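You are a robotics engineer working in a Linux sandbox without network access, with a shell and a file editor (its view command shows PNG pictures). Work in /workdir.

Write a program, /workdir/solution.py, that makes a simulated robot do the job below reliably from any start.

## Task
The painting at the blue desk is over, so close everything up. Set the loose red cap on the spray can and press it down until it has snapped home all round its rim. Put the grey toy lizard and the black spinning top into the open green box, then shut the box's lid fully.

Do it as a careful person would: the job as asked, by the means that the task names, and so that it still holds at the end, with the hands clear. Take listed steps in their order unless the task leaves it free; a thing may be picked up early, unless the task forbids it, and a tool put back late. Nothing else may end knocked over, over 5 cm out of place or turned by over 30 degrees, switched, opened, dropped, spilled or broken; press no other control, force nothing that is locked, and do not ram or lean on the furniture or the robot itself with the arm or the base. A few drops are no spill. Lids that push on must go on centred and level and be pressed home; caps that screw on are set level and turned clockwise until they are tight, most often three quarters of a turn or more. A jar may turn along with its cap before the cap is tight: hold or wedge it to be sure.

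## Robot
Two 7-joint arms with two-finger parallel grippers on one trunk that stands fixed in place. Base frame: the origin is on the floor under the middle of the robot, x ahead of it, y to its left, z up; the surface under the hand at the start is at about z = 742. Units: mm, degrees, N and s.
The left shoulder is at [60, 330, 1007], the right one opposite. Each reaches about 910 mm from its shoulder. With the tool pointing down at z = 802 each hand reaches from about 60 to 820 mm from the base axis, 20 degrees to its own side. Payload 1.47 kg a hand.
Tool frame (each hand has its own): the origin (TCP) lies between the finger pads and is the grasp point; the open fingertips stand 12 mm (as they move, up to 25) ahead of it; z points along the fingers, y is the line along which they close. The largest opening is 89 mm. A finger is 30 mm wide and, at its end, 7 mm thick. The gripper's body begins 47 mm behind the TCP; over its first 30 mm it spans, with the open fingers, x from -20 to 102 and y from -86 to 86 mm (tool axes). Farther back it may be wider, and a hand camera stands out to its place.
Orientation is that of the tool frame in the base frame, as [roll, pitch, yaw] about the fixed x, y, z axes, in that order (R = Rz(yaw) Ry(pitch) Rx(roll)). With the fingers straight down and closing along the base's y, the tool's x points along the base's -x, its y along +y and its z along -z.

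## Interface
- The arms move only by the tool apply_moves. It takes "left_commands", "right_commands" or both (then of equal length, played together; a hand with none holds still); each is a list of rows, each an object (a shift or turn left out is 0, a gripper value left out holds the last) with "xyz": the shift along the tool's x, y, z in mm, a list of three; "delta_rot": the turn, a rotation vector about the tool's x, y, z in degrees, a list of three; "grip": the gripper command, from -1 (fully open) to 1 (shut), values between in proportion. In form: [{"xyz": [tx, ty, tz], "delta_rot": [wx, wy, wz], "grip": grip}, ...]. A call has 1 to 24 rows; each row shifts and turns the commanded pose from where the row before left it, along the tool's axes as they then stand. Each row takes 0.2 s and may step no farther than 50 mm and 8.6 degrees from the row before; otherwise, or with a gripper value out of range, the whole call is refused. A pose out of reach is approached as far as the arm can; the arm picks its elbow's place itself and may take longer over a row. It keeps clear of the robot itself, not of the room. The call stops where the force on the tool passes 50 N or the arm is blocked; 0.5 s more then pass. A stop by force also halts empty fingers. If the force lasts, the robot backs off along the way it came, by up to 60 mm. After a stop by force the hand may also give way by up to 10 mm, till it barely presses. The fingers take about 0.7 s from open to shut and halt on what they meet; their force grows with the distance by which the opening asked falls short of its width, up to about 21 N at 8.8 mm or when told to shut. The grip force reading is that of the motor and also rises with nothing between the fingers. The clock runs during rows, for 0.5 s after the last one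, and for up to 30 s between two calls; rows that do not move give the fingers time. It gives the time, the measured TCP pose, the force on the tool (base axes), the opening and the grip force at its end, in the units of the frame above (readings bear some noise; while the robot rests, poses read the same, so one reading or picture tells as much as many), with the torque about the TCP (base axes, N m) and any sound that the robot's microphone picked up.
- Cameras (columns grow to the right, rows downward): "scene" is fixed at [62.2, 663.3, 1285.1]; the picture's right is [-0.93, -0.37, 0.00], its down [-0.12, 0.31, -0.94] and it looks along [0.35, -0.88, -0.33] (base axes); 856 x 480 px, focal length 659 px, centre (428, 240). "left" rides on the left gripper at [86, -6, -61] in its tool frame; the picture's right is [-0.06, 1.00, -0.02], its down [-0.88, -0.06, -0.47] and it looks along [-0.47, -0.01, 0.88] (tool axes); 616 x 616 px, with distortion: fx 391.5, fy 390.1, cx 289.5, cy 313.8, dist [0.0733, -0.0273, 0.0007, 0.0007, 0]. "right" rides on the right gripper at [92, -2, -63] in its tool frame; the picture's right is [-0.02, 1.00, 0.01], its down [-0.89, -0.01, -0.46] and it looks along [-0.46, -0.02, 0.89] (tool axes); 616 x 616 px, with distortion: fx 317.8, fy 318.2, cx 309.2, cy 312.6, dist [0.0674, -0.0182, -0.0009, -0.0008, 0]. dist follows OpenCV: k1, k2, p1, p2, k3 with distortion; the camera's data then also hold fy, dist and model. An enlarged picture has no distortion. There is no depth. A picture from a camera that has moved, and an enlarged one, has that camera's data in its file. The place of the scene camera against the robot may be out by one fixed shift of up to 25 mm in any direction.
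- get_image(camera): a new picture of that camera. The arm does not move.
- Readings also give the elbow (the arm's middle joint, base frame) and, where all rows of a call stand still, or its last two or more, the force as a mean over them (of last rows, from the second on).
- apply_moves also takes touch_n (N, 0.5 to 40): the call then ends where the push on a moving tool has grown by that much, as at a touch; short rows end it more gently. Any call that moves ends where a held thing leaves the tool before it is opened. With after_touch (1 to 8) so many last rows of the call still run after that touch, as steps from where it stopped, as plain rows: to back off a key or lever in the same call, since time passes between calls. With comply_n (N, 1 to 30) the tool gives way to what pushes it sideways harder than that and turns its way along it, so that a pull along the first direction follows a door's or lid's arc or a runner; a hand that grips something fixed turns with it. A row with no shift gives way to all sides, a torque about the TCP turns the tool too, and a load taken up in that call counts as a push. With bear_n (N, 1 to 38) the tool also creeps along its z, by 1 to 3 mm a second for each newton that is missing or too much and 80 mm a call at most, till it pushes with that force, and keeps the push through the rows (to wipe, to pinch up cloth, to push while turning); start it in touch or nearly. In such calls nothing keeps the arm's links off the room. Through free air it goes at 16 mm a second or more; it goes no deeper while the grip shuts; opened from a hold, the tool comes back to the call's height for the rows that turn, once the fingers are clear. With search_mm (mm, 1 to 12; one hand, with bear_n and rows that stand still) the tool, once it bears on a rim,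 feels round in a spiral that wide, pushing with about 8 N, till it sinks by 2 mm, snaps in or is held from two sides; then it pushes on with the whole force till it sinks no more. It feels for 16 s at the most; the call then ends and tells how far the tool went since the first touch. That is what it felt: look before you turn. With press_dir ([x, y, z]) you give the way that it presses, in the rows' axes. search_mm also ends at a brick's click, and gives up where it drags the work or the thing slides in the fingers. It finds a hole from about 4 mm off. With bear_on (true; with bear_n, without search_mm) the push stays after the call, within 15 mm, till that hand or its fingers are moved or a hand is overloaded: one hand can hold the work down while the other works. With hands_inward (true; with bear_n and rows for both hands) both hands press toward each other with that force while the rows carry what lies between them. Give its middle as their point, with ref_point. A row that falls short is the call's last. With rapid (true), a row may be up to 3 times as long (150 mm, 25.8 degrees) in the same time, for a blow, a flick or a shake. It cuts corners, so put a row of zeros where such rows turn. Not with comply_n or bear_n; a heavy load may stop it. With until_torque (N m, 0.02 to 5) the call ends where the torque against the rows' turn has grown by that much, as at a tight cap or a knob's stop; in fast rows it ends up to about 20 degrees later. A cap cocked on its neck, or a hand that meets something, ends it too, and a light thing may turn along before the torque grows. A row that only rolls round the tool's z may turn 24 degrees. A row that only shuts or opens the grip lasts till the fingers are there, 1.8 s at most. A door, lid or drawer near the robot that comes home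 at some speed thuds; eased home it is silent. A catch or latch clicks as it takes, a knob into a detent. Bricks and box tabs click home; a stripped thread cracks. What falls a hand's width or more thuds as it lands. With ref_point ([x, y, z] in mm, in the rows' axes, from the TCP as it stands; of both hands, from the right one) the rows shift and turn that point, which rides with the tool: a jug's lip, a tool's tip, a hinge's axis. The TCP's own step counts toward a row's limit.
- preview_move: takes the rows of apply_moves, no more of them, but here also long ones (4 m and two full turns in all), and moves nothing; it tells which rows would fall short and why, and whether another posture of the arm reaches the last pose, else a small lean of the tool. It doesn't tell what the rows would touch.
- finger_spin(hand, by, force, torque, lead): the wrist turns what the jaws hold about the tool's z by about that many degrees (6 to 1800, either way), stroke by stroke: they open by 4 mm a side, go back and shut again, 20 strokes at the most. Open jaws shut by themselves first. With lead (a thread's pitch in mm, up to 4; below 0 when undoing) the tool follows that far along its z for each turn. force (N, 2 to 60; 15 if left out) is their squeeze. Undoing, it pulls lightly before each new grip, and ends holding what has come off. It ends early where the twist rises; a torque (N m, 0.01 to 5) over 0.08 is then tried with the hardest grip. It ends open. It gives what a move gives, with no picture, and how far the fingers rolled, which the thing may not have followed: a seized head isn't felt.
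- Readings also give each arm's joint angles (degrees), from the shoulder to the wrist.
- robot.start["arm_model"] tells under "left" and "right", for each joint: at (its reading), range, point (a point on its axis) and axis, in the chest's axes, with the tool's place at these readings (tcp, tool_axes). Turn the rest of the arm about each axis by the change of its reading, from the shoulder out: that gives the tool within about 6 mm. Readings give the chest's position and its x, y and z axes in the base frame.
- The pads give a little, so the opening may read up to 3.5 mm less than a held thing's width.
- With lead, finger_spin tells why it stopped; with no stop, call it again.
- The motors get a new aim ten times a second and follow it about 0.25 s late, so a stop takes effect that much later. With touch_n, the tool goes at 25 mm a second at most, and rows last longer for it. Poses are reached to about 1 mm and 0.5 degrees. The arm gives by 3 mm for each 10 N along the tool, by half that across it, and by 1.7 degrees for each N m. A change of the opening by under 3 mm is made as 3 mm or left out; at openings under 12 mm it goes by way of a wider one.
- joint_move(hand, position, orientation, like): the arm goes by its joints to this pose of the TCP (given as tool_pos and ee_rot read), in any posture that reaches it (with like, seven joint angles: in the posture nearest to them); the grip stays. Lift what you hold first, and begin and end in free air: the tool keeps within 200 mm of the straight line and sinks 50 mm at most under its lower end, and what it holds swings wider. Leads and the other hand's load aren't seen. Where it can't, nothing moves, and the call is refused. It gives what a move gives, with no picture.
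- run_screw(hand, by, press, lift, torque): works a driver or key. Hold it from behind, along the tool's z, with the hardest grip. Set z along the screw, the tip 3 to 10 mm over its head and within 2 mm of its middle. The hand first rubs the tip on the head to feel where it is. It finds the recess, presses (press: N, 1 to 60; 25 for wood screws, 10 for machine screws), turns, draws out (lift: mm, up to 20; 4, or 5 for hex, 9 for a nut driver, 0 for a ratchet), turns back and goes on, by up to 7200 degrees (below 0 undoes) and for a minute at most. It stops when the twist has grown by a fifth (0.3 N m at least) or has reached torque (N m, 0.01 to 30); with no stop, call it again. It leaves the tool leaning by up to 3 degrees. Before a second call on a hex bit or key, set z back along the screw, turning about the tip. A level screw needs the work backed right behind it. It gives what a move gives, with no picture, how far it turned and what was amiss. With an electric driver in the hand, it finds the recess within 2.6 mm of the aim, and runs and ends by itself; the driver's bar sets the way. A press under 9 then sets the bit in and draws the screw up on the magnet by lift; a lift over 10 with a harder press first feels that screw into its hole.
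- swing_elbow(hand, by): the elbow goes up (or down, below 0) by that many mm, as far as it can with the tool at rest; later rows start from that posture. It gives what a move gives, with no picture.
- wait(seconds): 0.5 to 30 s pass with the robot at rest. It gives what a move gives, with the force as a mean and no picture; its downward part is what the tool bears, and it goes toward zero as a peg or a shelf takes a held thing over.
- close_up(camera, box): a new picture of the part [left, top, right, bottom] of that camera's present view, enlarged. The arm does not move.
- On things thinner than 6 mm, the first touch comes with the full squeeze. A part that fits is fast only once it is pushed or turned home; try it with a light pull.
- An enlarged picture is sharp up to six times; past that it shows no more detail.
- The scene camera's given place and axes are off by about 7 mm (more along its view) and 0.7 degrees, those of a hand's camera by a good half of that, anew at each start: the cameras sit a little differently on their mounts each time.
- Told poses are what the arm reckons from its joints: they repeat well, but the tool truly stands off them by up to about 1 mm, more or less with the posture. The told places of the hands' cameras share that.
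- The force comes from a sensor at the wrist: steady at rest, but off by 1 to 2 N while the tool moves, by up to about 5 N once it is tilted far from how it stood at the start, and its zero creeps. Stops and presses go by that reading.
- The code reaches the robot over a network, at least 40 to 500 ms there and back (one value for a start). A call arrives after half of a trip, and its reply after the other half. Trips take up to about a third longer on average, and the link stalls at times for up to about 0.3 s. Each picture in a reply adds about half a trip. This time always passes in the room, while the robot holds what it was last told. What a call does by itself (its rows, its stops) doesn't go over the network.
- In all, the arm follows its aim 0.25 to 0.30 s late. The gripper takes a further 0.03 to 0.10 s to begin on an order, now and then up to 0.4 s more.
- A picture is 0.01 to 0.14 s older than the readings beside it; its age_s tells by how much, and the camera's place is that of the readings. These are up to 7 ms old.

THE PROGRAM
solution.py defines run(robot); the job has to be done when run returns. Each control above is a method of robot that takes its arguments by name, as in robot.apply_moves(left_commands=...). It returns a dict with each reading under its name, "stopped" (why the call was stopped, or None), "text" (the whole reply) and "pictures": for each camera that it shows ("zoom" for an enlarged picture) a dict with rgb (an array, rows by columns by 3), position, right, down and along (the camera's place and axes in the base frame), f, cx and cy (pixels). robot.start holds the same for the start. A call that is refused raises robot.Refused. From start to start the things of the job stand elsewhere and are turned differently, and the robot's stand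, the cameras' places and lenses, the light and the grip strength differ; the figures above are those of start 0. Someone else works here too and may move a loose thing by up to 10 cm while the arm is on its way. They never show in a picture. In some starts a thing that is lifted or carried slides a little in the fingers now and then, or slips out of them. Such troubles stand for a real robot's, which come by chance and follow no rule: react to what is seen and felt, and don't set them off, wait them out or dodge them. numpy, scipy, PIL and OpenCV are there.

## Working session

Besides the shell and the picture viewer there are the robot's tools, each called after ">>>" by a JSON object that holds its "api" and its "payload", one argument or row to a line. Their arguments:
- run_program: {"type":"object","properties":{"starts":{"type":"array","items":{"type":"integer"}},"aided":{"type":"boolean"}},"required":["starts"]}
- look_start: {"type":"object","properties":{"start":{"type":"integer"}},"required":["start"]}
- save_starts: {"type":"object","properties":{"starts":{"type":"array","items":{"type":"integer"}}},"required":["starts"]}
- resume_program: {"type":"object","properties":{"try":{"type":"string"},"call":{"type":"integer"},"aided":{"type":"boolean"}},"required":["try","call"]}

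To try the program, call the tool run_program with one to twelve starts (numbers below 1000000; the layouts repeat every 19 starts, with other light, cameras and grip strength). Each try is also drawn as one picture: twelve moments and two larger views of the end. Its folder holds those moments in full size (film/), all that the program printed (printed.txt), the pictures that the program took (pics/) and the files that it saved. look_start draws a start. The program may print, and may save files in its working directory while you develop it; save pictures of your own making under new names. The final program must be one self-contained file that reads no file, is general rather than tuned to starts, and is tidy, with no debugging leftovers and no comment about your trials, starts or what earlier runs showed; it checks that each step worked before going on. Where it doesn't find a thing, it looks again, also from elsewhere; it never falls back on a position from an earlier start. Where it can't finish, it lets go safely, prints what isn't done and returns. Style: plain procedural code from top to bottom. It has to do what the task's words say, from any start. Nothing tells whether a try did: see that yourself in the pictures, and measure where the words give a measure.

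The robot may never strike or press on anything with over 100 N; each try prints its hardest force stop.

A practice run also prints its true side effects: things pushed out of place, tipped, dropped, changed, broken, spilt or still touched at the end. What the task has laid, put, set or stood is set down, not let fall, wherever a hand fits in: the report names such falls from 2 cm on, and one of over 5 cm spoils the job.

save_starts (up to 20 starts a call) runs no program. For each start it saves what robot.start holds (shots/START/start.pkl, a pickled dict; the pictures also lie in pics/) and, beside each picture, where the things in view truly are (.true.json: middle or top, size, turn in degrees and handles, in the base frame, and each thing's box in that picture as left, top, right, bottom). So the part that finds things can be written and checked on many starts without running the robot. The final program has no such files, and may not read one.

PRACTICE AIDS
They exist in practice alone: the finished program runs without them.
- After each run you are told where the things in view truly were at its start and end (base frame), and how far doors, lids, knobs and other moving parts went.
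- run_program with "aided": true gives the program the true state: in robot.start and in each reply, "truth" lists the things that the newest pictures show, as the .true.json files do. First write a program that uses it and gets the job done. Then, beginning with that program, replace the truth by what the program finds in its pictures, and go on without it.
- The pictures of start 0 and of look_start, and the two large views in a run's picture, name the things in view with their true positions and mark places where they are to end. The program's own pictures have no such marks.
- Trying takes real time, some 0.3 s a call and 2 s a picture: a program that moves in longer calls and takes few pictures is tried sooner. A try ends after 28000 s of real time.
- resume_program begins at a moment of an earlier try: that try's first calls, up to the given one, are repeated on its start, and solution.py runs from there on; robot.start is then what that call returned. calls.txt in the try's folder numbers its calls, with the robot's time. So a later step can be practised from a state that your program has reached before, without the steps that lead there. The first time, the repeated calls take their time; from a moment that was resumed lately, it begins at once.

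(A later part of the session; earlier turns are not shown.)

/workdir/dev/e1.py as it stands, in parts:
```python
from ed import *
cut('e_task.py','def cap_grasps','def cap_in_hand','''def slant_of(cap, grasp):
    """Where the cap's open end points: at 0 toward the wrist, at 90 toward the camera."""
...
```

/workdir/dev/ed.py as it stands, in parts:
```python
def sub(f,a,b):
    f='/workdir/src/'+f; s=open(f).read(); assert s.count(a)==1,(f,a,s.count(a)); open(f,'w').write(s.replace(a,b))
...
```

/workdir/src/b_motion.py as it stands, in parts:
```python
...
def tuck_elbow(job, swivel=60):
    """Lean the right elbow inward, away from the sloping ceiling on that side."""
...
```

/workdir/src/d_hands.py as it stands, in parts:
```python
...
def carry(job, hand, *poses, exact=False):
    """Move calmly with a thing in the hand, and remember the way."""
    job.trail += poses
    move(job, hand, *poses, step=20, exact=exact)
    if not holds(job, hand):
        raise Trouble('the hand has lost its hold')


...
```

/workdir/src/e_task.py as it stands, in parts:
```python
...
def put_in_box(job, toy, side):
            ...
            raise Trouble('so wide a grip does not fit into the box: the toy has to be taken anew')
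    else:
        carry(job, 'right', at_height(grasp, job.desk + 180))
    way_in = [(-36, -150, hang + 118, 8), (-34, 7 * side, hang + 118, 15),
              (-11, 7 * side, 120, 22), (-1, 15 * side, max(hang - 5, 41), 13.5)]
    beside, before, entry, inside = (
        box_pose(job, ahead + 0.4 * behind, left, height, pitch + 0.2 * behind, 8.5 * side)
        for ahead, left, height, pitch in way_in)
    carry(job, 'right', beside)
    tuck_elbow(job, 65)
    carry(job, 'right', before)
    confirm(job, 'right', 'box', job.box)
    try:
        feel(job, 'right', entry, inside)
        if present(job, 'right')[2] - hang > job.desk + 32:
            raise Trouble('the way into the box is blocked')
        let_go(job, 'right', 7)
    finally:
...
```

```bash
cd /workdir/dev; cat mock.py; cat sm.py; cat ed.py
```

```text
"""Kinematics-only run of the whole program; perception replaced by truth."""
import sys,collections,os
from arm import *
import arm
W=pickle.load(open('/workdir/dev/worlds.pkl','rb'))
SRC=sys.argv[3] if len(sys.argv)>3 else '/workdir/src'
G={}
for f in 'a_head b_motion c_camera c_shapes c_things d_hands e_task'.split(): exec(compile(open(f'{SRC}/{f}.py').read(),f,'exec'),G)
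from types import SimpleNamespace as NS
from scipy.spatial.transform import Rotation
g=NS(**G); UP=g.UP
import opt_box2 as ob,functools
hand_pts=functools.lru_cache(None)(lambda w:ob.hand(w)[::2])
ROOM={}
def ceil(p):
    y=(p[...,:2]-ROOM['o'])@ROOM['y']+53
    return ((1456+ROOM['z']-742+0.724*(y+205))-p[...,2])*0.81
HP=g.hand_points(60)
def chain():
    f=sys._getframe(); c={}
    while f:
        if f.f_code.co_filename in ('d_hands','e_task','b_motion'): c.setdefault(f.f_code.co_name,f)
        f=f.f_back
    return c
def tag():
    c=chain(); return '<'.join(f'{k}:{f.f_lineno}' for k,f in c.items() if k not in('play','move','feel','carry','note','went_well','persist','run','survey','grip'))[:60]
class Mock:
    class Refused(Exception): pass
    def __init__(s,S,rng,slip):
        s.q={h:np.array(S[h+'_joint angles'],float) for h in('left','right')}; s.w={'left':88.7,'right':88.7}; s.rec=[]; s.rng=rng; s.slip=slip; s.start=s.read(); s.start['arm_model']=S['arm_model']; s.log=[]; s.rows=0
    def read(s,stopped=None):
        r={'stopped':stopped}
        for h in s.q:
            P,A,t,R=fk(h,s.q[h]); r.update({h+'_tool_pos':t,h+'_ee_rot':Rotation.from_matrix(R).as_euler('xyz',degrees=True),h+'_joint angles':s.q[h].copy(),h+'_elbow':P[3],h+'_grip_width':s.w[h],h+'_wrist_force':np.zeros(3)})
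        return r
    def mark(s,h,tg):
        P,A,t,R=fk(h,s.q[h]); lo,hi=MOD[h]['range'].T; m=np.minimum(s.q[h]-lo,hi-s.q[h])
        bc=40
        if h=='right' and 'shut_lid' not in tg and np.linalg.norm(t-s.things['box'][:3])<330:
            X=g.relative(s.things['box'],t+np.r_[hand_pts(int(s.w[h])),s.toy]@R.T)+ob.O; bc=ob.ni.map_coordinates(ob.D,X.T,order=1,cval=40).min()
        s.rec.append((h,tg,np.r_[m,bc,min(ceil(P[3]),ceil(P[4]))-52,ceil(t+HP@R.T).min(),swivel(P)*(1 if h=='right' else -1)],t))
    def apply_moves(s,left_commands=None,right_commands=None,**kw):
        h='left' if left_commands else 'right'; rows=left_commands or right_commands; _,_,p,R=fk(h,s.q[h]); tg=tag(); c=chain(); n0=len(s.rec); lo,hi=MOD[h]['range'].T; stopped=None
        for k,row in enumerate(rows):
            if 'grip' in row: s.w[h]=(1-row['grip'])*44.35+(12 if s.gripping else 0)
            d=np.array(row.get('xyz',[0,0,0]),float); w=np.radians(row.get('delta_rot',[0,0,0]))
            if not(d.any() or w.any()): continue
            s.rows+=1; n=int(max(np.linalg.norm(d)/12,np.linalg.norm(w)/.05))+1; d=R@d
            for _ in range(n):
                p=p+d/n; R=R@rod(w/n); q=step(h,s.q[h],p,R); bad=(q<lo)|(q>hi)
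                if bad.any(): q=step(h,s.q[h],p,R,np.where(bad,1e-4,1.))
                s.q[h]=np.clip(s.q[h]+np.clip(q-s.q[h],-15,15),lo,hi)
            if k==len(rows)-1: s.q[h]=np.clip(step(h,s.q[h],p,R),lo,hi)
            s.mark(h,tg)
            if 'carry' in c and s.rng.random()<s.slip: s.drop(c,p); s.w[h]-=12; stopped='the held thing left the tool'; break
        s.log.append((h,tg,np.int32(p),np.int32(s.q[h]),np.int32(np.r_[np.min([x[2][-4:-1] for x in s.rec[n0:]],0),s.rec[-1][2][-1]]) if s.rec[n0:] else 0,stopped))
        return s.read(stopped)
    gripping=False; toy=np.zeros((0,3))
    def drop(s,c,p):
        s.toy=s.toy[:0]
        name='cap' if 'cap_the_can' in c else c['stow'].f_locals['pick_up_toy'].__name__[8:]; t=s.things[name]
        t[:2]=p[:2]+s.rng.normal(0,15 if name=='lizard' else 35,2); t[5]=s.rng.uniform(0,360); b=s.things['box']
        if name!='cap' and t[1]>b[1]-130: t[1]=b[1]-130-s.rng.uniform(0,60)
        t[0]=max(t[0],250)
        if name=='top' and s.rng.random()<.5: t[2]=s.desk+24; t[3:5]=71*g.heading(t[5])[:2]
        if name=='cap' and s.rng.random()<.3: t[2]=s.desk+32; t[3:5]=90*g.heading(t[5])[:2]; t[5]=0
    def swing_elbow(s,hand,by):
        h=hand; P,A,p,R=fk(h,s.q[h]); z=P[3][2]+by; tg=tag(); lo,hi=MOD[h]['range'].T
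        for _ in range(80):
            P,A,t,_=fk(h,s.q[h]); J=np.r_[cross(A,t-P).T/300,A.T]; n=np.linalg.svd(J)[2][6]; dz=np.radians((cross(A[:3],P[3]-P[:3]).T@n[:3])[2])
            if abs(z-P[3][2])<3 or abs(dz)<.05: break
            q=step(h,s.q[h]+n*np.clip((z-P[3][2])/dz,-3,3),p,R)
            if (q<lo).any() or (q>hi).any(): break
            s.q[h]=q
        s.mark(h,tg); s.log.append((h,'swing '+tg,np.int32(p),np.int32(s.q[h]),np.int32(s.rec[-1][2][-4:]),None)); return s.read()
    def wait(s,**k): return s.read()
ONE=np.ones(6)
def play_one(seed,slip=None,wide=True):
    rng=np.random.default_rng(seed); T,S=W[list(W)[seed%len(W)]]; desk=T['spray can']['foot_top_z'][0]; D=T['spray can']['size'][2]/2.7
    r=Mock(S,rng,(0.02 if rng.random()<.5 else 0) if slip is None else slip); r.desk=desk; b=T['green parts box']; xy=lambda k:np.array(T[k]['centre'][:2])
    th=r.things=dict(cap=g.upright([*xy('lid'),desk+.39*D],0,D),can=g.upright([*xy('spray can'),desk],0,D),box=g.upright([*xy('green parts box'),desk]+2.5*g.heading(b['yaw']+90),b['yaw']+90),
        lizard=g.upright([*xy('grey'),desk+4],T['grey']['yaw']+180),top=g.upright([*xy('spinning top'),desk+44]))
    f=T['spool feeder lid']; ROOM.update(o=np.array(f['centre'][:2]),y=g.unit(np.array(f['axis'][:2])),z=desk)
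    if wide: th['box'][[0,1,5]]+=rng.uniform(-1,1,3)*[15,20,6]
    shove=rng.choice(['cap','lizard','top','','','','']); r.inbox=set(); out=[]
    def confirm(job,hand,name,thing):
        nonlocal shove
        if name==shove and 'pick_up' in chain():
            shove=''; th[name][:2]+=rng.uniform(40,100)*g.heading(rng.uniform(0,360))[:2]; raise g.Trouble('shoved')
        return NS(pose=g.present(job,hand))
    def clearest(job,grasps,space,*d):
        return min(grasps,key=lambda x:x[2]+(rng.uniform(0,60) if len(grasps)>15 else rng.uniform(0,15))+100*sum(np.exp(-np.sum(((x[0]-o)/[8,8,8,12,12,25])**2)) for o in job.failed))[:2]
    def feel(job,hand,*p,**k):
        d=g.feel(job,hand,*p,**{**k,'step':12}); who=sys._getframe(1).f_code.co_name
        return 10 if who=='press_cap_home' or who=='shut_lid' and k else d
    def grip(job,hand,o,gently=False):
        r.gripping=gently and o<r.w[hand]; w=g.grip(job,hand,o); r.gripping=False
        c=chain()
        r.toy=r.toy[:0]
        if 'pick_up' in c and gently and hand=='right':
            n=c['pick_up'].f_locals['name']; _,_,p,R=fk(hand,r.q[hand]); r.toy=(g.placed(th[n],g.OUTLINES[n](np.array([0,1,-300.]))[:,0])-p)@R; r.grasp=n,g.present(job,hand)
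        if 'let_go' in c and 'back_off' in c and hand=='right' and hasattr(r,'grasp'): th[r.grasp[0]][:]=g.moved(th[r.grasp[0]],r.grasp[1],g.present(job,hand))
        if 'let_go' in c and 'put_in_box' in c: r.inbox.add(c['stow'].f_locals['side'])
        return w
    def press(job,hand,f,sound): job.heard+=sound
    G.update(look=lambda job,hand:NS(pose=g.present(job,hand)),find_mount=lambda v:ONE,remount=lambda v,m:v,confirm=confirm,clearest=clearest,feel=feel,grip=grip,press=press,
        fit_outline=lambda v,o,t,*a,**k:(t,ONE),cap_in_hand=lambda v,c,gr:g.moved(c,gr,v.pose),blue_desk=lambda v:0,hidden=lambda v,b,p:np.zeros(p.shape[:-1],bool),nearness=lambda *a:0,
        space_round=lambda *a:np.zeros((1,1,1,3)),roomiest=lambda job,n,t,v,s,gr:clearest(job,gr,0),floor_covered=lambda *a:10*len(r.inbox),coloured=lambda *a:0,seen_in=lambda *a:0*ONE,
        print=lambda *a:(out.append(' '.join(a)),r.log.append(out[-1])),**{'search_'+k:(lambda *a,k=k,**kw:(th[k].copy(),ONE)) for k in th})
    G['run'](r); r.out=out; return r
def summary(seed):
    r=play_one(seed); S={}
    for h,tg,v,t in r.rec:
        v=np.r_[v,-v[-1]]; S[h,tg]=np.minimum(S.get((h,tg),v),v)
    return seed,S,r.out,r.rows
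if __name__=='__main__':
    if sys.argv[1]=='one':
        r=play_one(int(sys.argv[2])); print(r.things['box'])
        for l in r.log: print(*((l,) if isinstance(l,str) else [x for x in l if x is not None]))
    else:
        import multiprocessing as mp
        R=mp.Pool(2).map(summary,range(int(sys.argv[1]),int(sys.argv[2]))); A=collections.defaultdict(list); C=collections.defaultdict(list)
        for seed,S,out,_ in R:
            for k,v in S.items(): A[k].append(np.r_[v,seed])
            for o in set(re.sub(r'\[.*','',o) for o in out): C[o[:70]].append(seed)
        names='q1 q2 q3 q4 q5 q6 q7 box ceil hceil swivel -swivel'.split(); lim=[8,8,8,8,8,8,6,3,30,10,-999,-110]
        for k,v in sorted(A.items()):
            if k[0][0] not in os.environ.get('H','lr'): continue
            v=np.array(v); bad=[f'{n} {v[:,i].min():.0f} (#{int(v[v[:,i].argmin(),-1])}, {(v[:,i]<lim[i]).sum()}/{len(v)})' for i,n in enumerate(names) if v[:,i].min()<lim[i]]
            if bad: print(k[0][0],k[1],*bad,sep=' | ')
        for o,s in sorted(C.items()): print(len(s),o,s[:6])
        print('rows',np.mean([x[3] for x in R]))
import sys,glob,re
for d in sorted(glob.glob('/workdir/runs/'+sys.argv[1]+'*')):
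    o=[]
    for l in open(d+'/out.txt').read().split('\n'):
        w=l.split()
        if not w: continue
        n=[float(x) for x in re.findall(r'-?\d+\.?\d*',l)]
        if w[0]=='conf': o.append(w[2][:3]+w[-1]+('!' if max(map(abs,n[:3]))>2.2 else ''))
        elif w[0]=='found': o.append('F'+w[1][:3]+str(int(sorted(n[7:])[-2]))+('' if abs(n[3])+abs(n[4])<8 else '(t%d)'%(n[3]**2+n[4]**2)**.5))
        elif w[0]=='grasp': o.append('G(%d,%d y%d l%d w%d)'%(n[0],n[1],n[5],round((n[3]**2+n[4]**2)**.5),n[6]))
        elif w[0]=='feel':
            if w[1]!='press_cap_home' or not o[-1].startswith(('h','p')): o.append({'press_cap_home':'h'}.get(w[1],'f')+w[2])
        elif w[0]=='press':
            if abs(n[1])>.8 or len(w)>3: o.append('p'+''.join(w[2:]))
        elif w[0]=='lift': o.append('L(%d,%d/%d,%d)'%tuple(n) if any(n) else 'L')
        elif w[0]=='forced': o.append('forced')
        elif w[0]=='covered': o.append('c%d'%n[0])
        elif w[0]=='held': o.append('held(%s)'%' '.join('%g'%x for x in n))
        else: o.append('<<'+(l[:8] if l.startswith(('Done','Not done')) else 'SLIP' if 'has slipped' in l else l.split(': ',1)[-1][:90])+'>>\n  ')
    L=(d.split('/')[-1]+' '+' '.join(o).strip()).split('\n'); last=None; k=0
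    for l in L:
        e=l.split('<<')[-1]; k=k+1 if e==last else 0; last=e
        if k<2: print(l)
def sub(f,a,b):
    f='/workdir/src/'+f; s=open(f).read(); assert s.count(a)==1,(f,a,s.count(a)); open(f,'w').write(s.replace(a,b))
def cut(f,a,b,new=''):
    f='/workdir/src/'+f; s=open(f).read(); i=s.index(a); j=s.index(b,i) if b else len(s); open(f,'w').write(s[:i]+new+s[j:])
```

```bash
cd /workdir/dev; export OMP_NUM_THREADS=1; cp -r ../src src_033b; echo BEFORE; H=r python mock.py 0 236 | grep -E "put_in_box|Done|Not done|rows"; python - <<'E'
from ed import *
sub('e_task.py',"""    carry(job, 'right', beside)
    tuck_elbow(job, 65)""","""    carry(job, 'right', beside)
    tuck_elbow(job, 75)""")
E
echo AFTER; H=r python mock.py 0 236
```

```text
BEFORE
r | put_in_box:236<stow:273 | q1 0 (#1, 8/236) | q7 3 (#134, 1/236)
r | put_in_box:243<stow:273 | box 1 (#185, 9/56)
r | put_in_box:249<stow:273 | q2 0 (#83, 4/236) | -swivel -120 (#83, 7/236)
r | put_in_box:254<stow:273 | box 1 (#83, 32/236)
235 Done: the can is capped, both toys are in the box, and its lid is shut [0, 1, 2, 3, 4, 5]
1 Not done: putting the spinning top into the box; shutting the box [233]
rows 709.021186440678
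AFTER
r | back_off:167 | q1 5 (#1, 5/116) | box 2 (#91, 1/116) | ceil 23 (#22, 1/116)
r | back_off:167<cap_the_can:148 | q7 0 (#188, 3/13)
r | hand_cap_over:92<cap_the_can:144 | ceil -47 (#235, 1/13)
r | hand_cap_over:93<cap_the_can:144 | ceil -43 (#235, 1/13)
r | hand_cap_over:99<cap_the_can:144 | q3 0 (#235, 1/13) | q7 0 (#235, 1/13) | ceil -38 (#235, 1/13) | -swivel -139 (#20, 13/13)
r | park_right_hand:314<cap_the_can:149 | q3 0 (#235, 1/13) | q7 0 (#235, 5/13) | ceil -27 (#235, 3/13)
r | park_right_hand:314<get_ready:308 | ceil -27 (#6, 212/236) | hceil -12 (#49, 128/236)
r | pick_up:115<pick_up_lizard:210<stow:273 | q1 0 (#116, 17/236) | ceil 22 (#51, 12/236)
r | pick_up:115<pick_up_top:226<stow:273 | q7 0 (#134, 1/236) | ceil 19 (#33, 4/236) | -swivel -123 (#134, 1/236)
r | pick_up:117<pick_up_lizard:210<stow:273 | q1 0 (#1, 17/236) | box 1 (#33, 1/236)
r | pick_up:117<pick_up_top:226<stow:273 | q7 1 (#134, 1/236) | box 0 (#12, 1/236) | ceil 29 (#33, 1/236)
r | pick_up:123<pick_up_lizard:210<stow:273 | q1 0 (#1, 7/236) | box 1 (#33, 1/236)
r | pick_up:123<pick_up_top:226<stow:273 | q7 3 (#134, 1/236) | box 1 (#12, 1/236)
r | pick_up:126<pick_up_lizard:210<stow:273 | q1 0 (#1, 8/236) | box 0 (#185, 11/236)
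r | pick_up:126<pick_up_top:226<stow:273 | q7 3 (#134, 1/236) | box 0 (#22, 4/236)
r | put_in_box:236<stow:273 | q1 0 (#1, 8/236) | q7 3 (#134, 1/236)
r | put_in_box:243<stow:273 | box 1 (#185, 9/56)
r | put_in_box:249<stow:273 | q2 0 (#83, 4/236) | -swivel -119 (#83, 7/236)
r | put_in_box:254<stow:273 | q2 3 (#122, 20/236) | box 1 (#83, 32/236) | -swivel -114 (#122, 13/236)
r | put_in_box:259<stow:273 | q2 3 (#122, 19/236) | -swivel -114 (#122, 13/236)
r | set_cap_on_can:67<cap_the_can:144 | q7 0 (#188, 4/13)
r | set_cap_on_can:72<cap_the_can:144 | q7 0 (#188, 3/13)
r | set_cap_on_can:73<cap_the_can:144 | q7 0 (#188, 3/13) | box 1 (#81, 1/13)
r | travel:53<find_box:167<stow:263 | ceil 29 (#22, 1/236) | -swivel -117 (#233, 2/236)
r | travel:53<hand_cap_over:89<cap_the_can:144 | q3 2 (#235, 1/13) | ceil -41 (#235, 8/13)
r | travel:53<pick_up:112<pick_up_lizard:210<stow:273 | ceil 18 (#51, 12/236)
r | travel:53<pick_up:112<pick_up_top:226<stow:273 | q7 0 (#134, 1/236) | ceil 19 (#33, 4/236) | -swivel -113 (#164, 1/236)
r | travel:53<stow:269 | ceil 21 (#33, 12/236)
r | tuck_elbow:176<hand_cap_over:100<cap_the_can:144 | q7 3 (#235, 1/13)
r | tuck_elbow:176<hand_cap_over:89<cap_the_can:144 | ceil 16 (#33, 5/13)
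r | tuck_elbow:176<park_right_hand:313<cap_the_can:149 | q7 0 (#188, 2/13)
r | tuck_elbow:176<park_right_hand:313<get_ready:308 | q7 0 (#34, 20/96) | ceil -48 (#21, 72/96) | hceil -30 (#21, 40/96)
r | tuck_elbow:176<pick_up:114<pick_up_top:226<stow:273 | q7 0 (#134, 1/34) | ceil 23 (#33, 1/34)
r | tuck_elbow:176<unwind:185<get_ready:306 | ceil 26 (#16, 4/8)
r | unwind:183<get_ready:306 | ceil 3 (#16, 4/8) | -swivel -117 (#45, 4/8)
235 Done: the can is capped, both toys are in the box, and its lid is shut [0, 1, 2, 3, 4, 5]
1 Not done: putting the spinning top into the box; shutting the box [233]
37 cap_the_can: shoved [3, 7, 16, 17, 22, 23]
1 cap_the_can: the fingers do not get round the cap [235]
1 cap_the_can: the left hand cannot reach  [132]
1 cap_the_can: the right hand cannot reach  [235]
1 cap_the_can: the way down to the cap is blocked [132]
34 cap_the_can: what was held has slipped from the fingers [3, 12, 20, 22, 32, 33]
60 stow: shoved [0, 1, 2, 13, 14, 20]
73 stow: what was held has slipped from the fingers [2, 3, 8, 11, 12, 18]
rows 709.0127118644068
```

```bash
cd /workdir/dev; export OMP_NUM_THREADS=1; python - <<'E'
from ed import *
sub('e_task.py',"""    carry(job, 'right', beside)
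    tuck_elbow(job, 75)""","""    carry(job, 'right', beside)
    tuck_elbow(job, 68)""")
E
python mock.py one 233 | grep -E "^stow|^Not|^cap"; H=r python mock.py 0 354 | grep -E "put_in_box|Done|Not done|rows"; cd ..; bash build.sh z_dbg.py
```

```text
stow: shoved
stow: what was held has slipped from the fingers
stow: what was held has slipped from the fingers
stow: what was held has slipped from the fingers
stow: what was held has slipped from the fingers
stow: what was held has slipped from the fingers
stow: what was held has slipped from the fingers
stow: what was held has slipped from the fingers
stow: what was held has slipped from the fingers
stow: what was held has slipped from the fingers
stow: what was held has slipped from the fingers
Not done: putting the spinning top into the box; shutting the box
r | put_in_box:236<stow:273 | q1 0 (#1, 15/354) | q7 3 (#134, 1/354)
r | put_in_box:243<stow:273 | box 1 (#185, 10/85)
r | put_in_box:249<stow:273 | q2 0 (#83, 6/354) | -swivel -120 (#83, 11/354)
r | put_in_box:251<stow:273 | q7 6 (#260, 1/354)
r | put_in_box:254<stow:273 | q2 4 (#195, 3/354) | q7 6 (#260, 1/354) | box 1 (#83, 48/354) | -swivel -112 (#195, 1/354)
r | put_in_box:259<stow:273 | q2 4 (#195, 3/354) | q7 5 (#260, 1/354) | -swivel -112 (#195, 1/354)
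353 Done: the can is capped, both toys are in the box, and its lid is shut [0, 1, 2, 3, 4, 5]
1 Not done: putting the spinning top into the box; shutting the box [233]
rows 711.1158192090395
1269 ../solution.py
```

>>> {"api": "run_program", "payload": {
  "starts": [61,62,63,52,58],
  "aided": true
}}

```text
start 61: the program ran to its end; ended at 586 s after 343 calls; force stops 0; side effects: none; picture: runs/034_start61/film.png
truly, at the start (base frame, mm): spray can middle [438.0, -42.0, 834.0], turned -89.0 degrees; toy lizard middle [633.0, -499.0, 756.0], turned -94.0 degrees; green parts box inside top [379.0, -169.0, 754.0], turned -102.0 degrees; spinning top middle [641.0, -340.0, 777.0], turned 159.0 degrees; green parts box lid middle [430.0, -179.0, 929.0], turned to 112.0 degrees (shut 0.0, open 112.0); spool feeder lid middle [667.0, -38.0, 943.0], turned to -0.0 degrees (shut 0.0, open 72.0); model tower middle [511.0, -537.0, 783.0], turned -96.0 degrees; spool feeder dry button middle [502.0, -217.0, 785.0], slid to -0.0 (shut 0.0, open 3.0); lid middle [391.0, 81.0, 775.0], turned -124.0 degrees; green parts box middle [376.0, -168.0, 811.0], turned -102.0 degrees; toy lizard middle [559.0, -466.0, 756.0], turned -36.0 degrees; filament spool middle [683.0, 5.0, 873.0], turned -6.0 degrees; gantry lead middle [528.0, 222.0, 830.0]; filament spool middle [673.0, -82.0, 873.0], turned -6.0 degrees; model tree middle [548.0, -589.0, 787.0], turned -56.0 degrees; model tower middle [502.0, -631.0, 783.0], turned -16.0 degrees
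truly, at the end (base frame, mm): spray can middle [440.0, -44.0, 834.0], turned -90.0 degrees; toy lizard middle [343.0, -197.0, 760.0], turned -81.0 degrees; green parts box inside top [379.0, -169.0, 754.0], turned -101.0 degrees; spinning top middle [390.0, -180.0, 773.0], turned 81.0 degrees; green parts box lid middle [379.0, -169.0, 857.0], turned to -0.0 degrees (shut 0.0, open 112.0); lid middle [440.0, -44.0, 913.0], turned -65.0 degrees; green parts box middle [377.0, -168.0, 811.0], turned -101.0 degrees; spool feeder dry button middle [502.0, -217.0, 785.0], slid to -0.0 (shut 0.0, open 3.0); open printer stop button middle [410.0, 284.0, 776.0], slid to -0.0 (shut 0.0, open 3.0); open printer preheat button middle [407.0, 256.0, 776.0], slid to -0.0 (shut 0.0, open 3.0); gantry lead middle [528.0, 222.0, 830.0]; filament spool middle [664.0, -170.0, 873.0], turned -6.0 degrees; spool feeder lid middle [667.0, -38.0, 943.0], turned to -0.0 degrees (shut 0.0, open 72.0); filament spool middle [673.0, -82.0, 873.0], turned -6.0 degrees; open printer gantry middle [662.0, 443.0, 999.0], slid to -0.0 (shut -112.0, open 100.0); filament tube middle [652.0, 459.0, 1176.0]
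truly, parts that move: green parts box lid turns from 0 (shut) to 112 (open) degrees: 112 at the start, -0 to 112 on the way, -0 at the end; spool feeder lid turns from 0 (shut) to 72 (open) degrees: -0 at the start, -0 to -0 on the way, -0 at the end; spool feeder dry button slides from 0 (shut) to 3 (open) mm: -0 at the start, -0 to -0 on the way, -0 at the end; open printer preheat button slides from 0 (shut) to 3 (open) mm: -0 at the start, -0 to -0 on the way, -0 at the end; open printer stop button slides from 0 (shut) to 3 (open) mm: -0 at the start, -0 to -0 on the way, -0 at the end; open printer start button slides from 0 (shut) to 3 (open) mm: -0 at the start, -0 to -0 on the way, -0 at the end; open printer gantry slides from -112 (shut) to 100 (open) mm: -0 at the start, -0 to -0 on the way, -0 at the end; open printer power switch turns from 0 (shut) to 50 (open) degrees: 50 at the start, 50 to 50 on the way, 50 at the end

start 62: the program ran to its end; ended at 488 s after 327 calls; force stops 0; side effects: none; picture: runs/034_start62/film.png
truly, at the start (base frame, mm): spray can middle [315.0, 62.0, 834.0], turned -139.0 degrees; toy lizard middle [640.0, -454.0, 748.0], turned -77.0 degrees; green parts box inside top [379.0, -124.0, 746.0], turned -104.0 degrees; spinning top middle [629.0, -319.0, 769.0], turned -18.0 degrees; green parts box lid middle [425.0, -136.0, 922.0], turned to 106.7 degrees (shut 0.0, open 112.0); spool feeder lid middle [675.0, -7.0, 935.0], turned to -0.0 degrees (shut 0.0, open 72.0); green parts box middle [376.0, -124.0, 803.0], turned -104.0 degrees; lid middle [481.0, 130.0, 769.0], turned -55.0 degrees; spool feeder dry button middle [508.0, -184.0, 777.0], slid to -0.0 (shut 0.0, open 3.0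); gantry lead middle [538.0, 255.0, 822.0]; filament spool middle [691.0, 36.0, 865.0], turned -7.0 degrees; filament spool middle [681.0, -51.0, 865.0], turned -7.0 degrees; filament spool middle [702.0, 124.0, 865.0], turned 172.0 degrees; filament spool middle [670.0, -138.0, 865.0], turned -7.0 degrees
truly, at the end (base frame, mm): spray can middle [314.0, 61.0, 834.0], turned -138.0 degrees; green parts box inside top [379.0, -124.0, 746.0], turned -104.0 degrees; green parts box lid middle [379.0, -125.0, 849.0], turned to -0.0 degrees (shut 0.0, open 112.0); lid middle [314.0, 61.0, 920.0], turned -53.0 degrees; green parts box middle [377.0, -124.0, 803.0], turned -104.0 degrees; spool feeder dry button middle [508.0, -184.0, 777.0], slid to -0.0 (shut 0.0, open 3.0); open printer preheat button middle [418.0, 290.0, 768.0], slid to -0.0 (shut 0.0, open 3.0); open printer stop button middle [421.0, 318.0, 768.0], slid to -0.0 (shut 0.0, open 3.0); open printer start button middle [425.0, 345.0, 768.0], slid to -0.0 (shut 0.0, open 3.0); gantry lead middle [538.0, 255.0, 822.0]; open printer next file button middle [428.0, 373.0, 768.0], slid to -0.0 (shut 0.0, open 3.0); spool feeder lid middle [675.0, -7.0, 935.0], turned to -0.0 degrees (shut 0.0, open 72.0); filament spool middle [670.0, -138.0, 865.0], turned -7.0 degrees; open printer power switch middle [436.0, 445.0, 779.0], turned to 50.0 degrees (shut 0.0, open 50.0); filament spool middle [681.0, -51.0, 865.0], turned -7.0 degrees; spool feeder middle [673.0, -15.0, 806.0], turned -97.0 degrees
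truly, parts that move: green parts box lid turns from 0 (shut) to 112 (open) degrees: 106.7 at the start, -0 to 106.7 on the way, -0 at the end; spool feeder lid turns from 0 (shut) to 72 (open) degrees: -0 at the start, -0 to -0 on the way, -0 at the end; spool feeder dry button slides from 0 (shut) to 3 (open) mm: -0 at the start, -0 to -0 on the way, -0 at the end; open printer preheat button slides from 0 (shut) to 3 (open) mm: -0 at the start, -0 to -0 on the way, -0 at the end; open printer stop button slides from 0 (shut) to 3 (open) mm: -0 at the start, -0 to -0 on the way, -0 at the end; open printer start button slides from 0 (shut) to 3 (open) mm: -0 at the start, -0 to -0 on the way, -0 at the end; open printer next file button slides from 0 (shut) to 3 (open) mm: -0 at the start, -0 to -0 on the way, -0 at the end; open printer power switch turns from 0 (shut) to 50 (open) degrees: 50 at the start, 50 to 50 on the way, 50 at the end

start 63: the program ran to its end; ended at 280 s after 167 calls; force stops 1, the hardest at 52 N; side effects: none; picture: runs/034_start63/film.png
truly, at the start (base frame, mm): spray can middle [323.0, 51.0, 846.0], turned -105.0 degrees; toy lizard middle [619.0, -415.0, 756.0], turned -90.0 degrees; green parts box inside top [348.0, -101.0, 754.0], turned -94.0 degrees; spinning top middle [599.0, -280.0, 777.0], turned -20.0 degrees; green parts box lid middle [400.0, -105.0, 930.0], turned to 112.0 degrees (shut 0.0, open 112.0); spool feeder lid middle [627.0, 39.0, 943.0], turned to -0.0 degrees (shut 0.0, open 72.0); green parts box middle [345.0, -101.0, 811.0], turned -94.0 degrees; filament spool middle [641.0, 84.0, 873.0], turned -4.0 degrees; filament spool middle [636.0, -4.0, 873.0], turned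 -4.0 degrees; lid middle [420.0, 164.0, 778.0], turned -118.0 degrees; filament spool middle [647.0, 171.0, 873.0], turned 175.0 degrees; gantry lead middle [481.0, 291.0, 830.0]
truly, at the end (base frame, mm): spray can middle [323.0, 51.0, 846.0], turned -105.0 degrees; toy lizard middle [619.0, -415.0, 756.0], turned -90.0 degrees; green parts box inside top [348.0, -101.0, 754.0], turned -94.0 degrees; spinning top middle [599.0, -280.0, 777.0], turned -20.0 degrees; green parts box lid middle [400.0, -105.0, 930.0], turned to 112.0 degrees (shut 0.0, open 112.0); model tower middle [486.0, -452.0, 783.0], turned -111.0 degrees; gantry lead middle [447.0, 274.0, 880.0]; spool feeder lid middle [627.0, 39.0, 943.0], turned to -0.0 degrees (shut 0.0, open 72.0); model tower middle [452.0, -546.0, 783.0], turned -31.0 degrees; black tray middle [488.0, -506.0, 776.0], turned -111.0 degrees; model tree middle [508.0, -513.0, 787.0], turned -71.0 degrees; filament spool middle [641.0, 84.0, 873.0], turned -4.0 degrees; toy lizard middle [538.0, -392.0, 756.0], turned -34.0 degrees; filament spool middle [647.0, 171.0, 873.0], turned 175.0 degrees; filament spool middle [636.0, -4.0, 873.0], turned -4.0 degrees; spool feeder dry button middle [470.0, -146.0, 785.0], slid to -0.0 (shut 0.0, open 3.0)
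truly, parts that move: green parts box lid turns from 0 (shut) to 112 (open) degrees: 112 at the start, 112 to 112 on the way, 112 at the end; spool feeder lid turns from 0 (shut) to 72 (open) degrees: -0 at the start, -0 to -0 on the way, -0 at the end; open printer preheat button slides from 0 (shut) to 3 (open) mm: -0 at the start, -0 to -0 on the way, -0 at the end; spool feeder dry button slides from 0 (shut) to 3 (open) mm: -0 at the start, -0 to -0 on the way, -0 at the end; open printer stop button slides from 0 (shut) to 3 (open) mm: -0 at the start, -0 to -0 on the way, -0 at the end; open printer gantry slides from -112 (shut) to 100 (open) mm: -0 at the start, -0.3 to -0 on the way, -0.3 at the end; open printer power switch turns from 0 (shut) to 50 (open) degrees: 50 at the start, 50 to 50 on the way, 50 at the end

start 52: the program ran to its end; ended at 488 s after 312 calls; force stops 0; side effects: none; picture: runs/034_start52/film.png
truly, at the start (base frame, mm): spray can middle [374.0, 219.0, 830.0], turned -70.0 degrees; toy lizard middle [790.0, -313.0, 752.0], turned -64.0 degrees; green parts box inside top [469.0, -55.0, 751.0], turned -78.0 degrees; spinning top middle [759.0, -176.0, 773.0], turned -49.0 degrees; green parts box lid middle [515.0, -45.0, 921.0], turned to 108.4 degrees (shut 0.0, open 112.0); green parts box middle [467.0, -55.0, 806.0], turned -78.0 degrees; spool feeder lid middle [725.0, 131.0, 939.0], turned to -0.0 degrees (shut 0.0, open 72.0)
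truly, at the end (base frame, mm): spray can middle [377.0, 218.0, 830.0], turned -69.0 degrees; green parts box inside top [469.0, -55.0, 751.0], turned -78.0 degrees; spinning top middle [480.0, -80.0, 773.0], turned -84.0 degrees; green parts box lid middle [469.0, -55.0, 850.0], turned to -0.0 degrees (shut 0.0, open 112.0); lid middle [377.0, 218.0, 907.0], turned -56.0 degrees; green parts box middle [467.0, -55.0, 806.0], turned -78.0 degrees; spool feeder dry button middle [602.0, -79.0, 782.0], slid to -0.0 (shut 0.0, open 3.0); open printer preheat button middle [409.0, 363.0, 773.0], slid to -0.0 (shut 0.0, open 3.0); open printer stop button middle [406.0, 391.0, 773.0], slid to -0.0 (shut 0.0, open 3.0); gantry lead middle [534.0, 356.0, 827.0]; filament spool middle [750.0, 2.0, 870.0], turned 6.0 degrees; open printer start button middle [403.0, 419.0, 773.0], slid to -0.0 (shut 0.0, open 3.0); spool feeder lid middle [725.0, 131.0, 939.0], turned to -0.0 degrees (shut 0.0, open 72.0); open printer next file button middle [400.0, 447.0, 773.0], slid to -0.0 (shut 0.0, open 3.0); filament spool middle [741.0, 89.0, 870.0], turned 6.0 degrees; open printer power switch middle [393.0, 519.0, 783.0], turned to 50.0 degrees (shut 0.0, open 50.0)
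truly, parts that move: green parts box lid turns from 0 (shut) to 112 (open) degrees: 108.4 at the start, -0 to 108.4 on the way, -0 at the end; spool feeder lid turns from 0 (shut) to 72 (open) degrees: -0 at the start, -0 to -0 on the way, -0 at the end; open printer preheat button slides from 0 (shut) to 3 (open) mm: -0 at the start, -0 to -0 on the way, -0 at the end; open printer stop button slides from 0 (shut) to 3 (open) mm: -0 at the start, -0 to -0 on the way, -0 at the end; open printer start button slides from 0 (shut) to 3 (open) mm: -0 at the start, -0 to -0 on the way, -0 at the end; spool feeder dry button slides from 0 (shut) to 3 (open) mm: -0 at the start, -0 to -0 on the way, -0 at the end; open printer next file button slides from 0 (shut) to 3 (open) mm: -0 at the start, -0 to -0 on the way, -0 at the end; open printer power switch turns from 0 (shut) to 50 (open) degrees: 50 at the start, 50 to 50 on the way, 50 at the end

start 58: the program ran to its end; ended at 868 s after 506 calls; force stops 0; side effects: none; picture: runs/034_start58/film.png
truly, at the start (base frame, mm): spray can middle [358.0, -69.0, 825.0], turned -87.0 degrees; toy lizard middle [711.0, -522.0, 748.0], turned -86.0 degrees; green parts box inside top [433.0, -200.0, 746.0], turned -82.0 degrees; spinning top middle [704.0, -377.0, 769.0], turned 136.0 degrees; green parts box lid middle [482.0, -194.0, 914.0], turned to 112.0 degrees (shut 0.0, open 112.0); lid middle [463.0, 42.0, 766.0], turned -64.0 degrees; spool feeder lid middle [718.0, -64.0, 935.0], turned to -0.0 degrees (shut 0.0, open 72.0); green parts box middle [430.0, -200.0, 800.0], turned -82.0 degrees; gantry lead middle [568.0, 185.0, 822.0]; filament spool middle [731.0, -20.0, 865.0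], turned -3.0 degrees; open printer preheat button middle [442.0, 215.0, 768.0], slid to -0.0 (shut 0.0, open 3.0); filament spool middle [726.0, -108.0, 865.0], turned -3.0 degrees; filament spool middle [736.0, 68.0, 865.0], turned 176.0 degrees; open printer stop button middle [444.0, 243.0, 768.0], slid to -0.0 (shut 0.0, open 3.0); spool feeder dry button middle [563.0, -252.0, 777.0], slid to -0.0 (shut 0.0, open 3.0)
truly, at the end (base frame, mm): spray can middle [359.0, -68.0, 825.0], turned -87.0 degrees; green parts box inside top [434.0, -200.0, 746.0], turned -82.0 degrees; green parts box lid middle [434.0, -200.0, 844.0], turned to -0.0 degrees (shut 0.0, open 112.0); lid middle [359.0, -68.0, 902.0], turned -110.0 degrees; green parts box middle [431.0, -200.0, 800.0], turned -82.0 degrees; spool feeder dry button middle [563.0, -252.0, 777.0], slid to -0.0 (shut 0.0, open 3.0); open printer power switch middle [451.0, 371.0, 778.0], turned to 50.0 degrees (shut 0.0, open 50.0); open printer next file button middle [447.0, 299.0, 768.0], slid to -0.0 (shut 0.0, open 3.0); open printer start button middle [445.0, 271.0, 768.0], slid to -0.0 (shut 0.0, open 3.0); open printer stop button middle [444.0, 243.0, 768.0], slid to -0.0 (shut 0.0, open 3.0); spool feeder lid middle [718.0, -64.0, 935.0], turned to -0.0 degrees (shut 0.0, open 72.0); filament spool middle [722.0, -196.0, 865.0], turned -3.0 degrees; open printer preheat button middle [442.0, 215.0, 768.0], slid to -0.0 (shut 0.0, open 3.0); filament spool middle [726.0, -108.0, 865.0], turned -3.0 degrees; gantry lead middle [568.0, 185.0, 822.0]; spool feeder middle [716.0, -72.0, 806.0], turned -93.0 degrees
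truly, parts that move: green parts box lid turns from 0 (shut) to 112 (open) degrees: 112 at the start, -0 to 112 on the way, -0 at the end; spool feeder lid turns from 0 (shut) to 72 (open) degrees: -0 at the start, -0 to -0 on the way, -0 at the end; open printer preheat button slides from 0 (shut) to 3 (open) mm: -0 at the start, -0 to -0 on the way, -0 at the end; open printer stop button slides from 0 (shut) to 3 (open) mm: -0 at the start, -0 to -0 on the way, -0 at the end; spool feeder dry button slides from 0 (shut) to 3 (open) mm: -0 at the start, -0 to -0 on the way, -0 at the end; open printer start button slides from 0 (shut) to 3 (open) mm: -0 at the start, -0 to -0 on the way, -0 at the end; open printer next file button slides from 0 (shut) to 3 (open) mm: -0 at the start, -0 to -0 on the way, -0 at the end; open printer gantry slides from -112 (shut) to 100 (open) mm: -0 at the start, -0 to -0 on the way, -0 at the end
```

```bash
cd /workdir/dev; python sm.py 034; cat ../runs/034_start63/out.txt | cut -c1-170 | head -70
```

```text
034_start52 Fcap100 Fcan87 G(513,196 y20 l20 w60) cap100 cap100 cap94 L(-9,1/-18,3) G(371,217 y20 l20 w60) can45 held(0.1 -0.2 -1.1 0.2 -0.2 94) f10.7 p-1.5snap cap81 h9.1 cap86 Fbox90 Fbox87 box77 c0 Fliz83 G(776,-293 y116 l0 w22) liz81! liz82 f4.5 liz56 box80 f12.9 box76 c8 Fbox86 box78 c8 Ftop67 G(758,-177 y75 l10 w50) top88! top77 top65 box70 f7.5 box76 c31 Fbox85 f20.1 p-4.2click box84 <<Done: th>>
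034_start58 Fcap100 Fcan86 G(461,42 y4 l10 w60) cap100 cap100 cap96 L G(356,-68 y3 l10 w60) <<SLIP>>
   Fcap100(t180) Fcan87 G(397,187 y-4 l30 w60) cap100! cap90! cap74 L(-3,-1/-3,-1) held(0.2 2.2 1.2 0.3 -0.3 89) G(358,-68 y59 l0 w60) can44 held(0.2 -0.9 -1.3 1 -1 92) f12.8 p-14.3 cap93 h11.2 p-1.1snap cap93 Fbox80 Fbox77 box76 c0 Fliz87 G(709,-509 y94 l0 w22) liz73 liz59! f4.9 liz55 box76 f6.1 box75 c8 Fbox80 box76 c8 Ftop95 G(703,-378 y75 l10 w50) top84 top73 top65 <<SLIP>>
   Fbox78 box75 c8 Ftop78(t180) G(451,-389 y75 l10 w22) top71 top81 top60 box75 f23.8 box77 c26 Fbox77 f21.3 p-4.7click box81 <<Done: th>>
034_start61 Fcap100 Fcan83 G(388,82 y-20 l10 w61) cap100 cap100 cap87 L G(436,-41 y39 l10 w61) can48 held(-0 0.5 -0.3 -0.2 0.2 79) f10.7 p-1.4snap cap97 h9.3 cap95 Fbox82 Fbox69 box82 c0 Fliz87 G(633,-473 y86 l0 w22) liz84 liz72 f6.0 liz56 <<SLIP>>
   Fbox75 box84 c9 Fbox68 box84 c9 Ftop83 G(641,-340 y60 l10 w50) top86 top75 top41 box73 f16.7 box85 c14 Fbox75 f18.6 p-5.0click box80 <<Done: th>>
034_start62 Fcap100 Fcan87 G(477,130 y4 l20 w67) cap100 cap100 cap95 L(-5,1/-10,2) G(310,62 y4 l20 w67) can48! held(0.4 -0.1 -1.2 0.2 -0.3 98) f10.3 p-4.1snap cap90 h9.2 cap85 Fbox82 Fbox84 box91 c0 Fliz85 G(631,-428 y104 l0 w22) liz75! liz75 f5.5 liz62 box67 f11.2 box87 c8 Fbox83 box92 c9 Ftop83 G(628,-319 y90 l10 w50) top83! top76 top62 box77 f6.9 box91 c30 Fbox83 f18.3 p-4.6click box77 <<Done: th>>
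034_start63 Fcap100 Fcan85 G(415,161 y20 l20 w70) cap100 cap100 cap94 L G(319,48 y20 l20 w69) <<SLIP>>
   Fcap70(t99) Fcan89 G(451,229 y308 l10 w69) cap23! <<the cap is not where it should be>>
   Fcap96(t89) Fcan90 G(448,234 y-25 l30 w70) cap96 cap95 cap92! L(-7,3/-7,3) <<stopped in row 18 (left hand): the force on the tool passed its limit at 52 N (the reading>>
   <<the left hand cannot reach [ 465.  112. 1065.]>>
   <<the left hand cannot reach [ 420.  112. 1065.]>>
   <<the left hand cannot reach [ 474.  112. 1065.]>>
   <<the left hand cannot reach [ 474.  112. 1065.]>>
   <<the left hand cannot reach [ 420.  112. 1065.]>>
   <<the left hand cannot reach [ 465.  112. 1065.]>>
   <<the left hand cannot reach [ 481.  112. 1065.]>>
   <<Not done>>
  found cap [418.9 162.9 778.7   0.    0.    0.   70.5] [100 100 100 100 100  48]
  found can [322.4  50.6 752.7   0.    0.    0.   70.4] [83 78 81 94 80 85]
  grasp [415.7 161.8 792.    6.8 -18.8  20. ] 70.5
  conf pick_up cap [0.8 0.8 0.3] 100
  conf pick_up cap [ 0.5  0.7 -1.7] 100
  conf pick_up cap [-0.   0.5 -0.9] 94
  lift [0. 0.] [0. 0.]
  grasp [319.3  48.8 940.9   6.4 -18.7  20. ] 69.8
cap_the_can: what was held has slipped from the fingers
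  found cap [450.4 230.7 790.4  76.8  62.5   0.   69.4] [67 58 70 92 64 53]
  found can [322.3  50.5 753.2   0.    0.    0.   70.2] [80 89 86 91 69 85]
  grasp [451.4 229.4 799.9   7.9   6.2 308. ] 69.4
  conf pick_up cap [ 3.2 -1.   0.1] 23
cap_the_can: the cap is not where it should be
  found cap [452.6 232.3 785.5  50.6  74.4   0.   70.4] [96 96 96 91 88 79]
  found can [322.6  50.1 752.6   0.    0.    0.   70.6] [76 73 90 90 78 76]
  grasp [448.1 234.4 794.8 -12.7 -27.2 -25. ] 70.4
  conf pick_up cap [1.7 1.2 0.6] 96
  conf pick_up cap [ 2.   0.9 -0.1] 95
  conf pick_up cap [ 3.4  0.7 -0. ] 92
  lift [-7.1  3. ] [-7.1  3. ]
cap_the_can: stopped in row 18 (left hand): the force on the tool passed its limit at 52 N (the readings are from after the stop); the commanded pose is now the measured 
cap_the_can: the left hand cannot reach [ 465.  112. 1065.]
cap_the_can: the left hand cannot reach [ 420.  112. 1065.]
cap_the_can: the left hand cannot reach [ 474.  112. 1065.]
cap_the_can: the left hand cannot reach [ 474.  112. 1065.]
cap_the_can: the left hand cannot reach [ 420.  112. 1065.]
cap_the_can: the left hand cannot reach [ 465.  112. 1065.]
cap_the_can: the left hand cannot reach [ 481.  112. 1065.]
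Not done: capping the spray can; finding the box; putting the grey lizard into the box; putting the spinning top into the box; shutting the box
```

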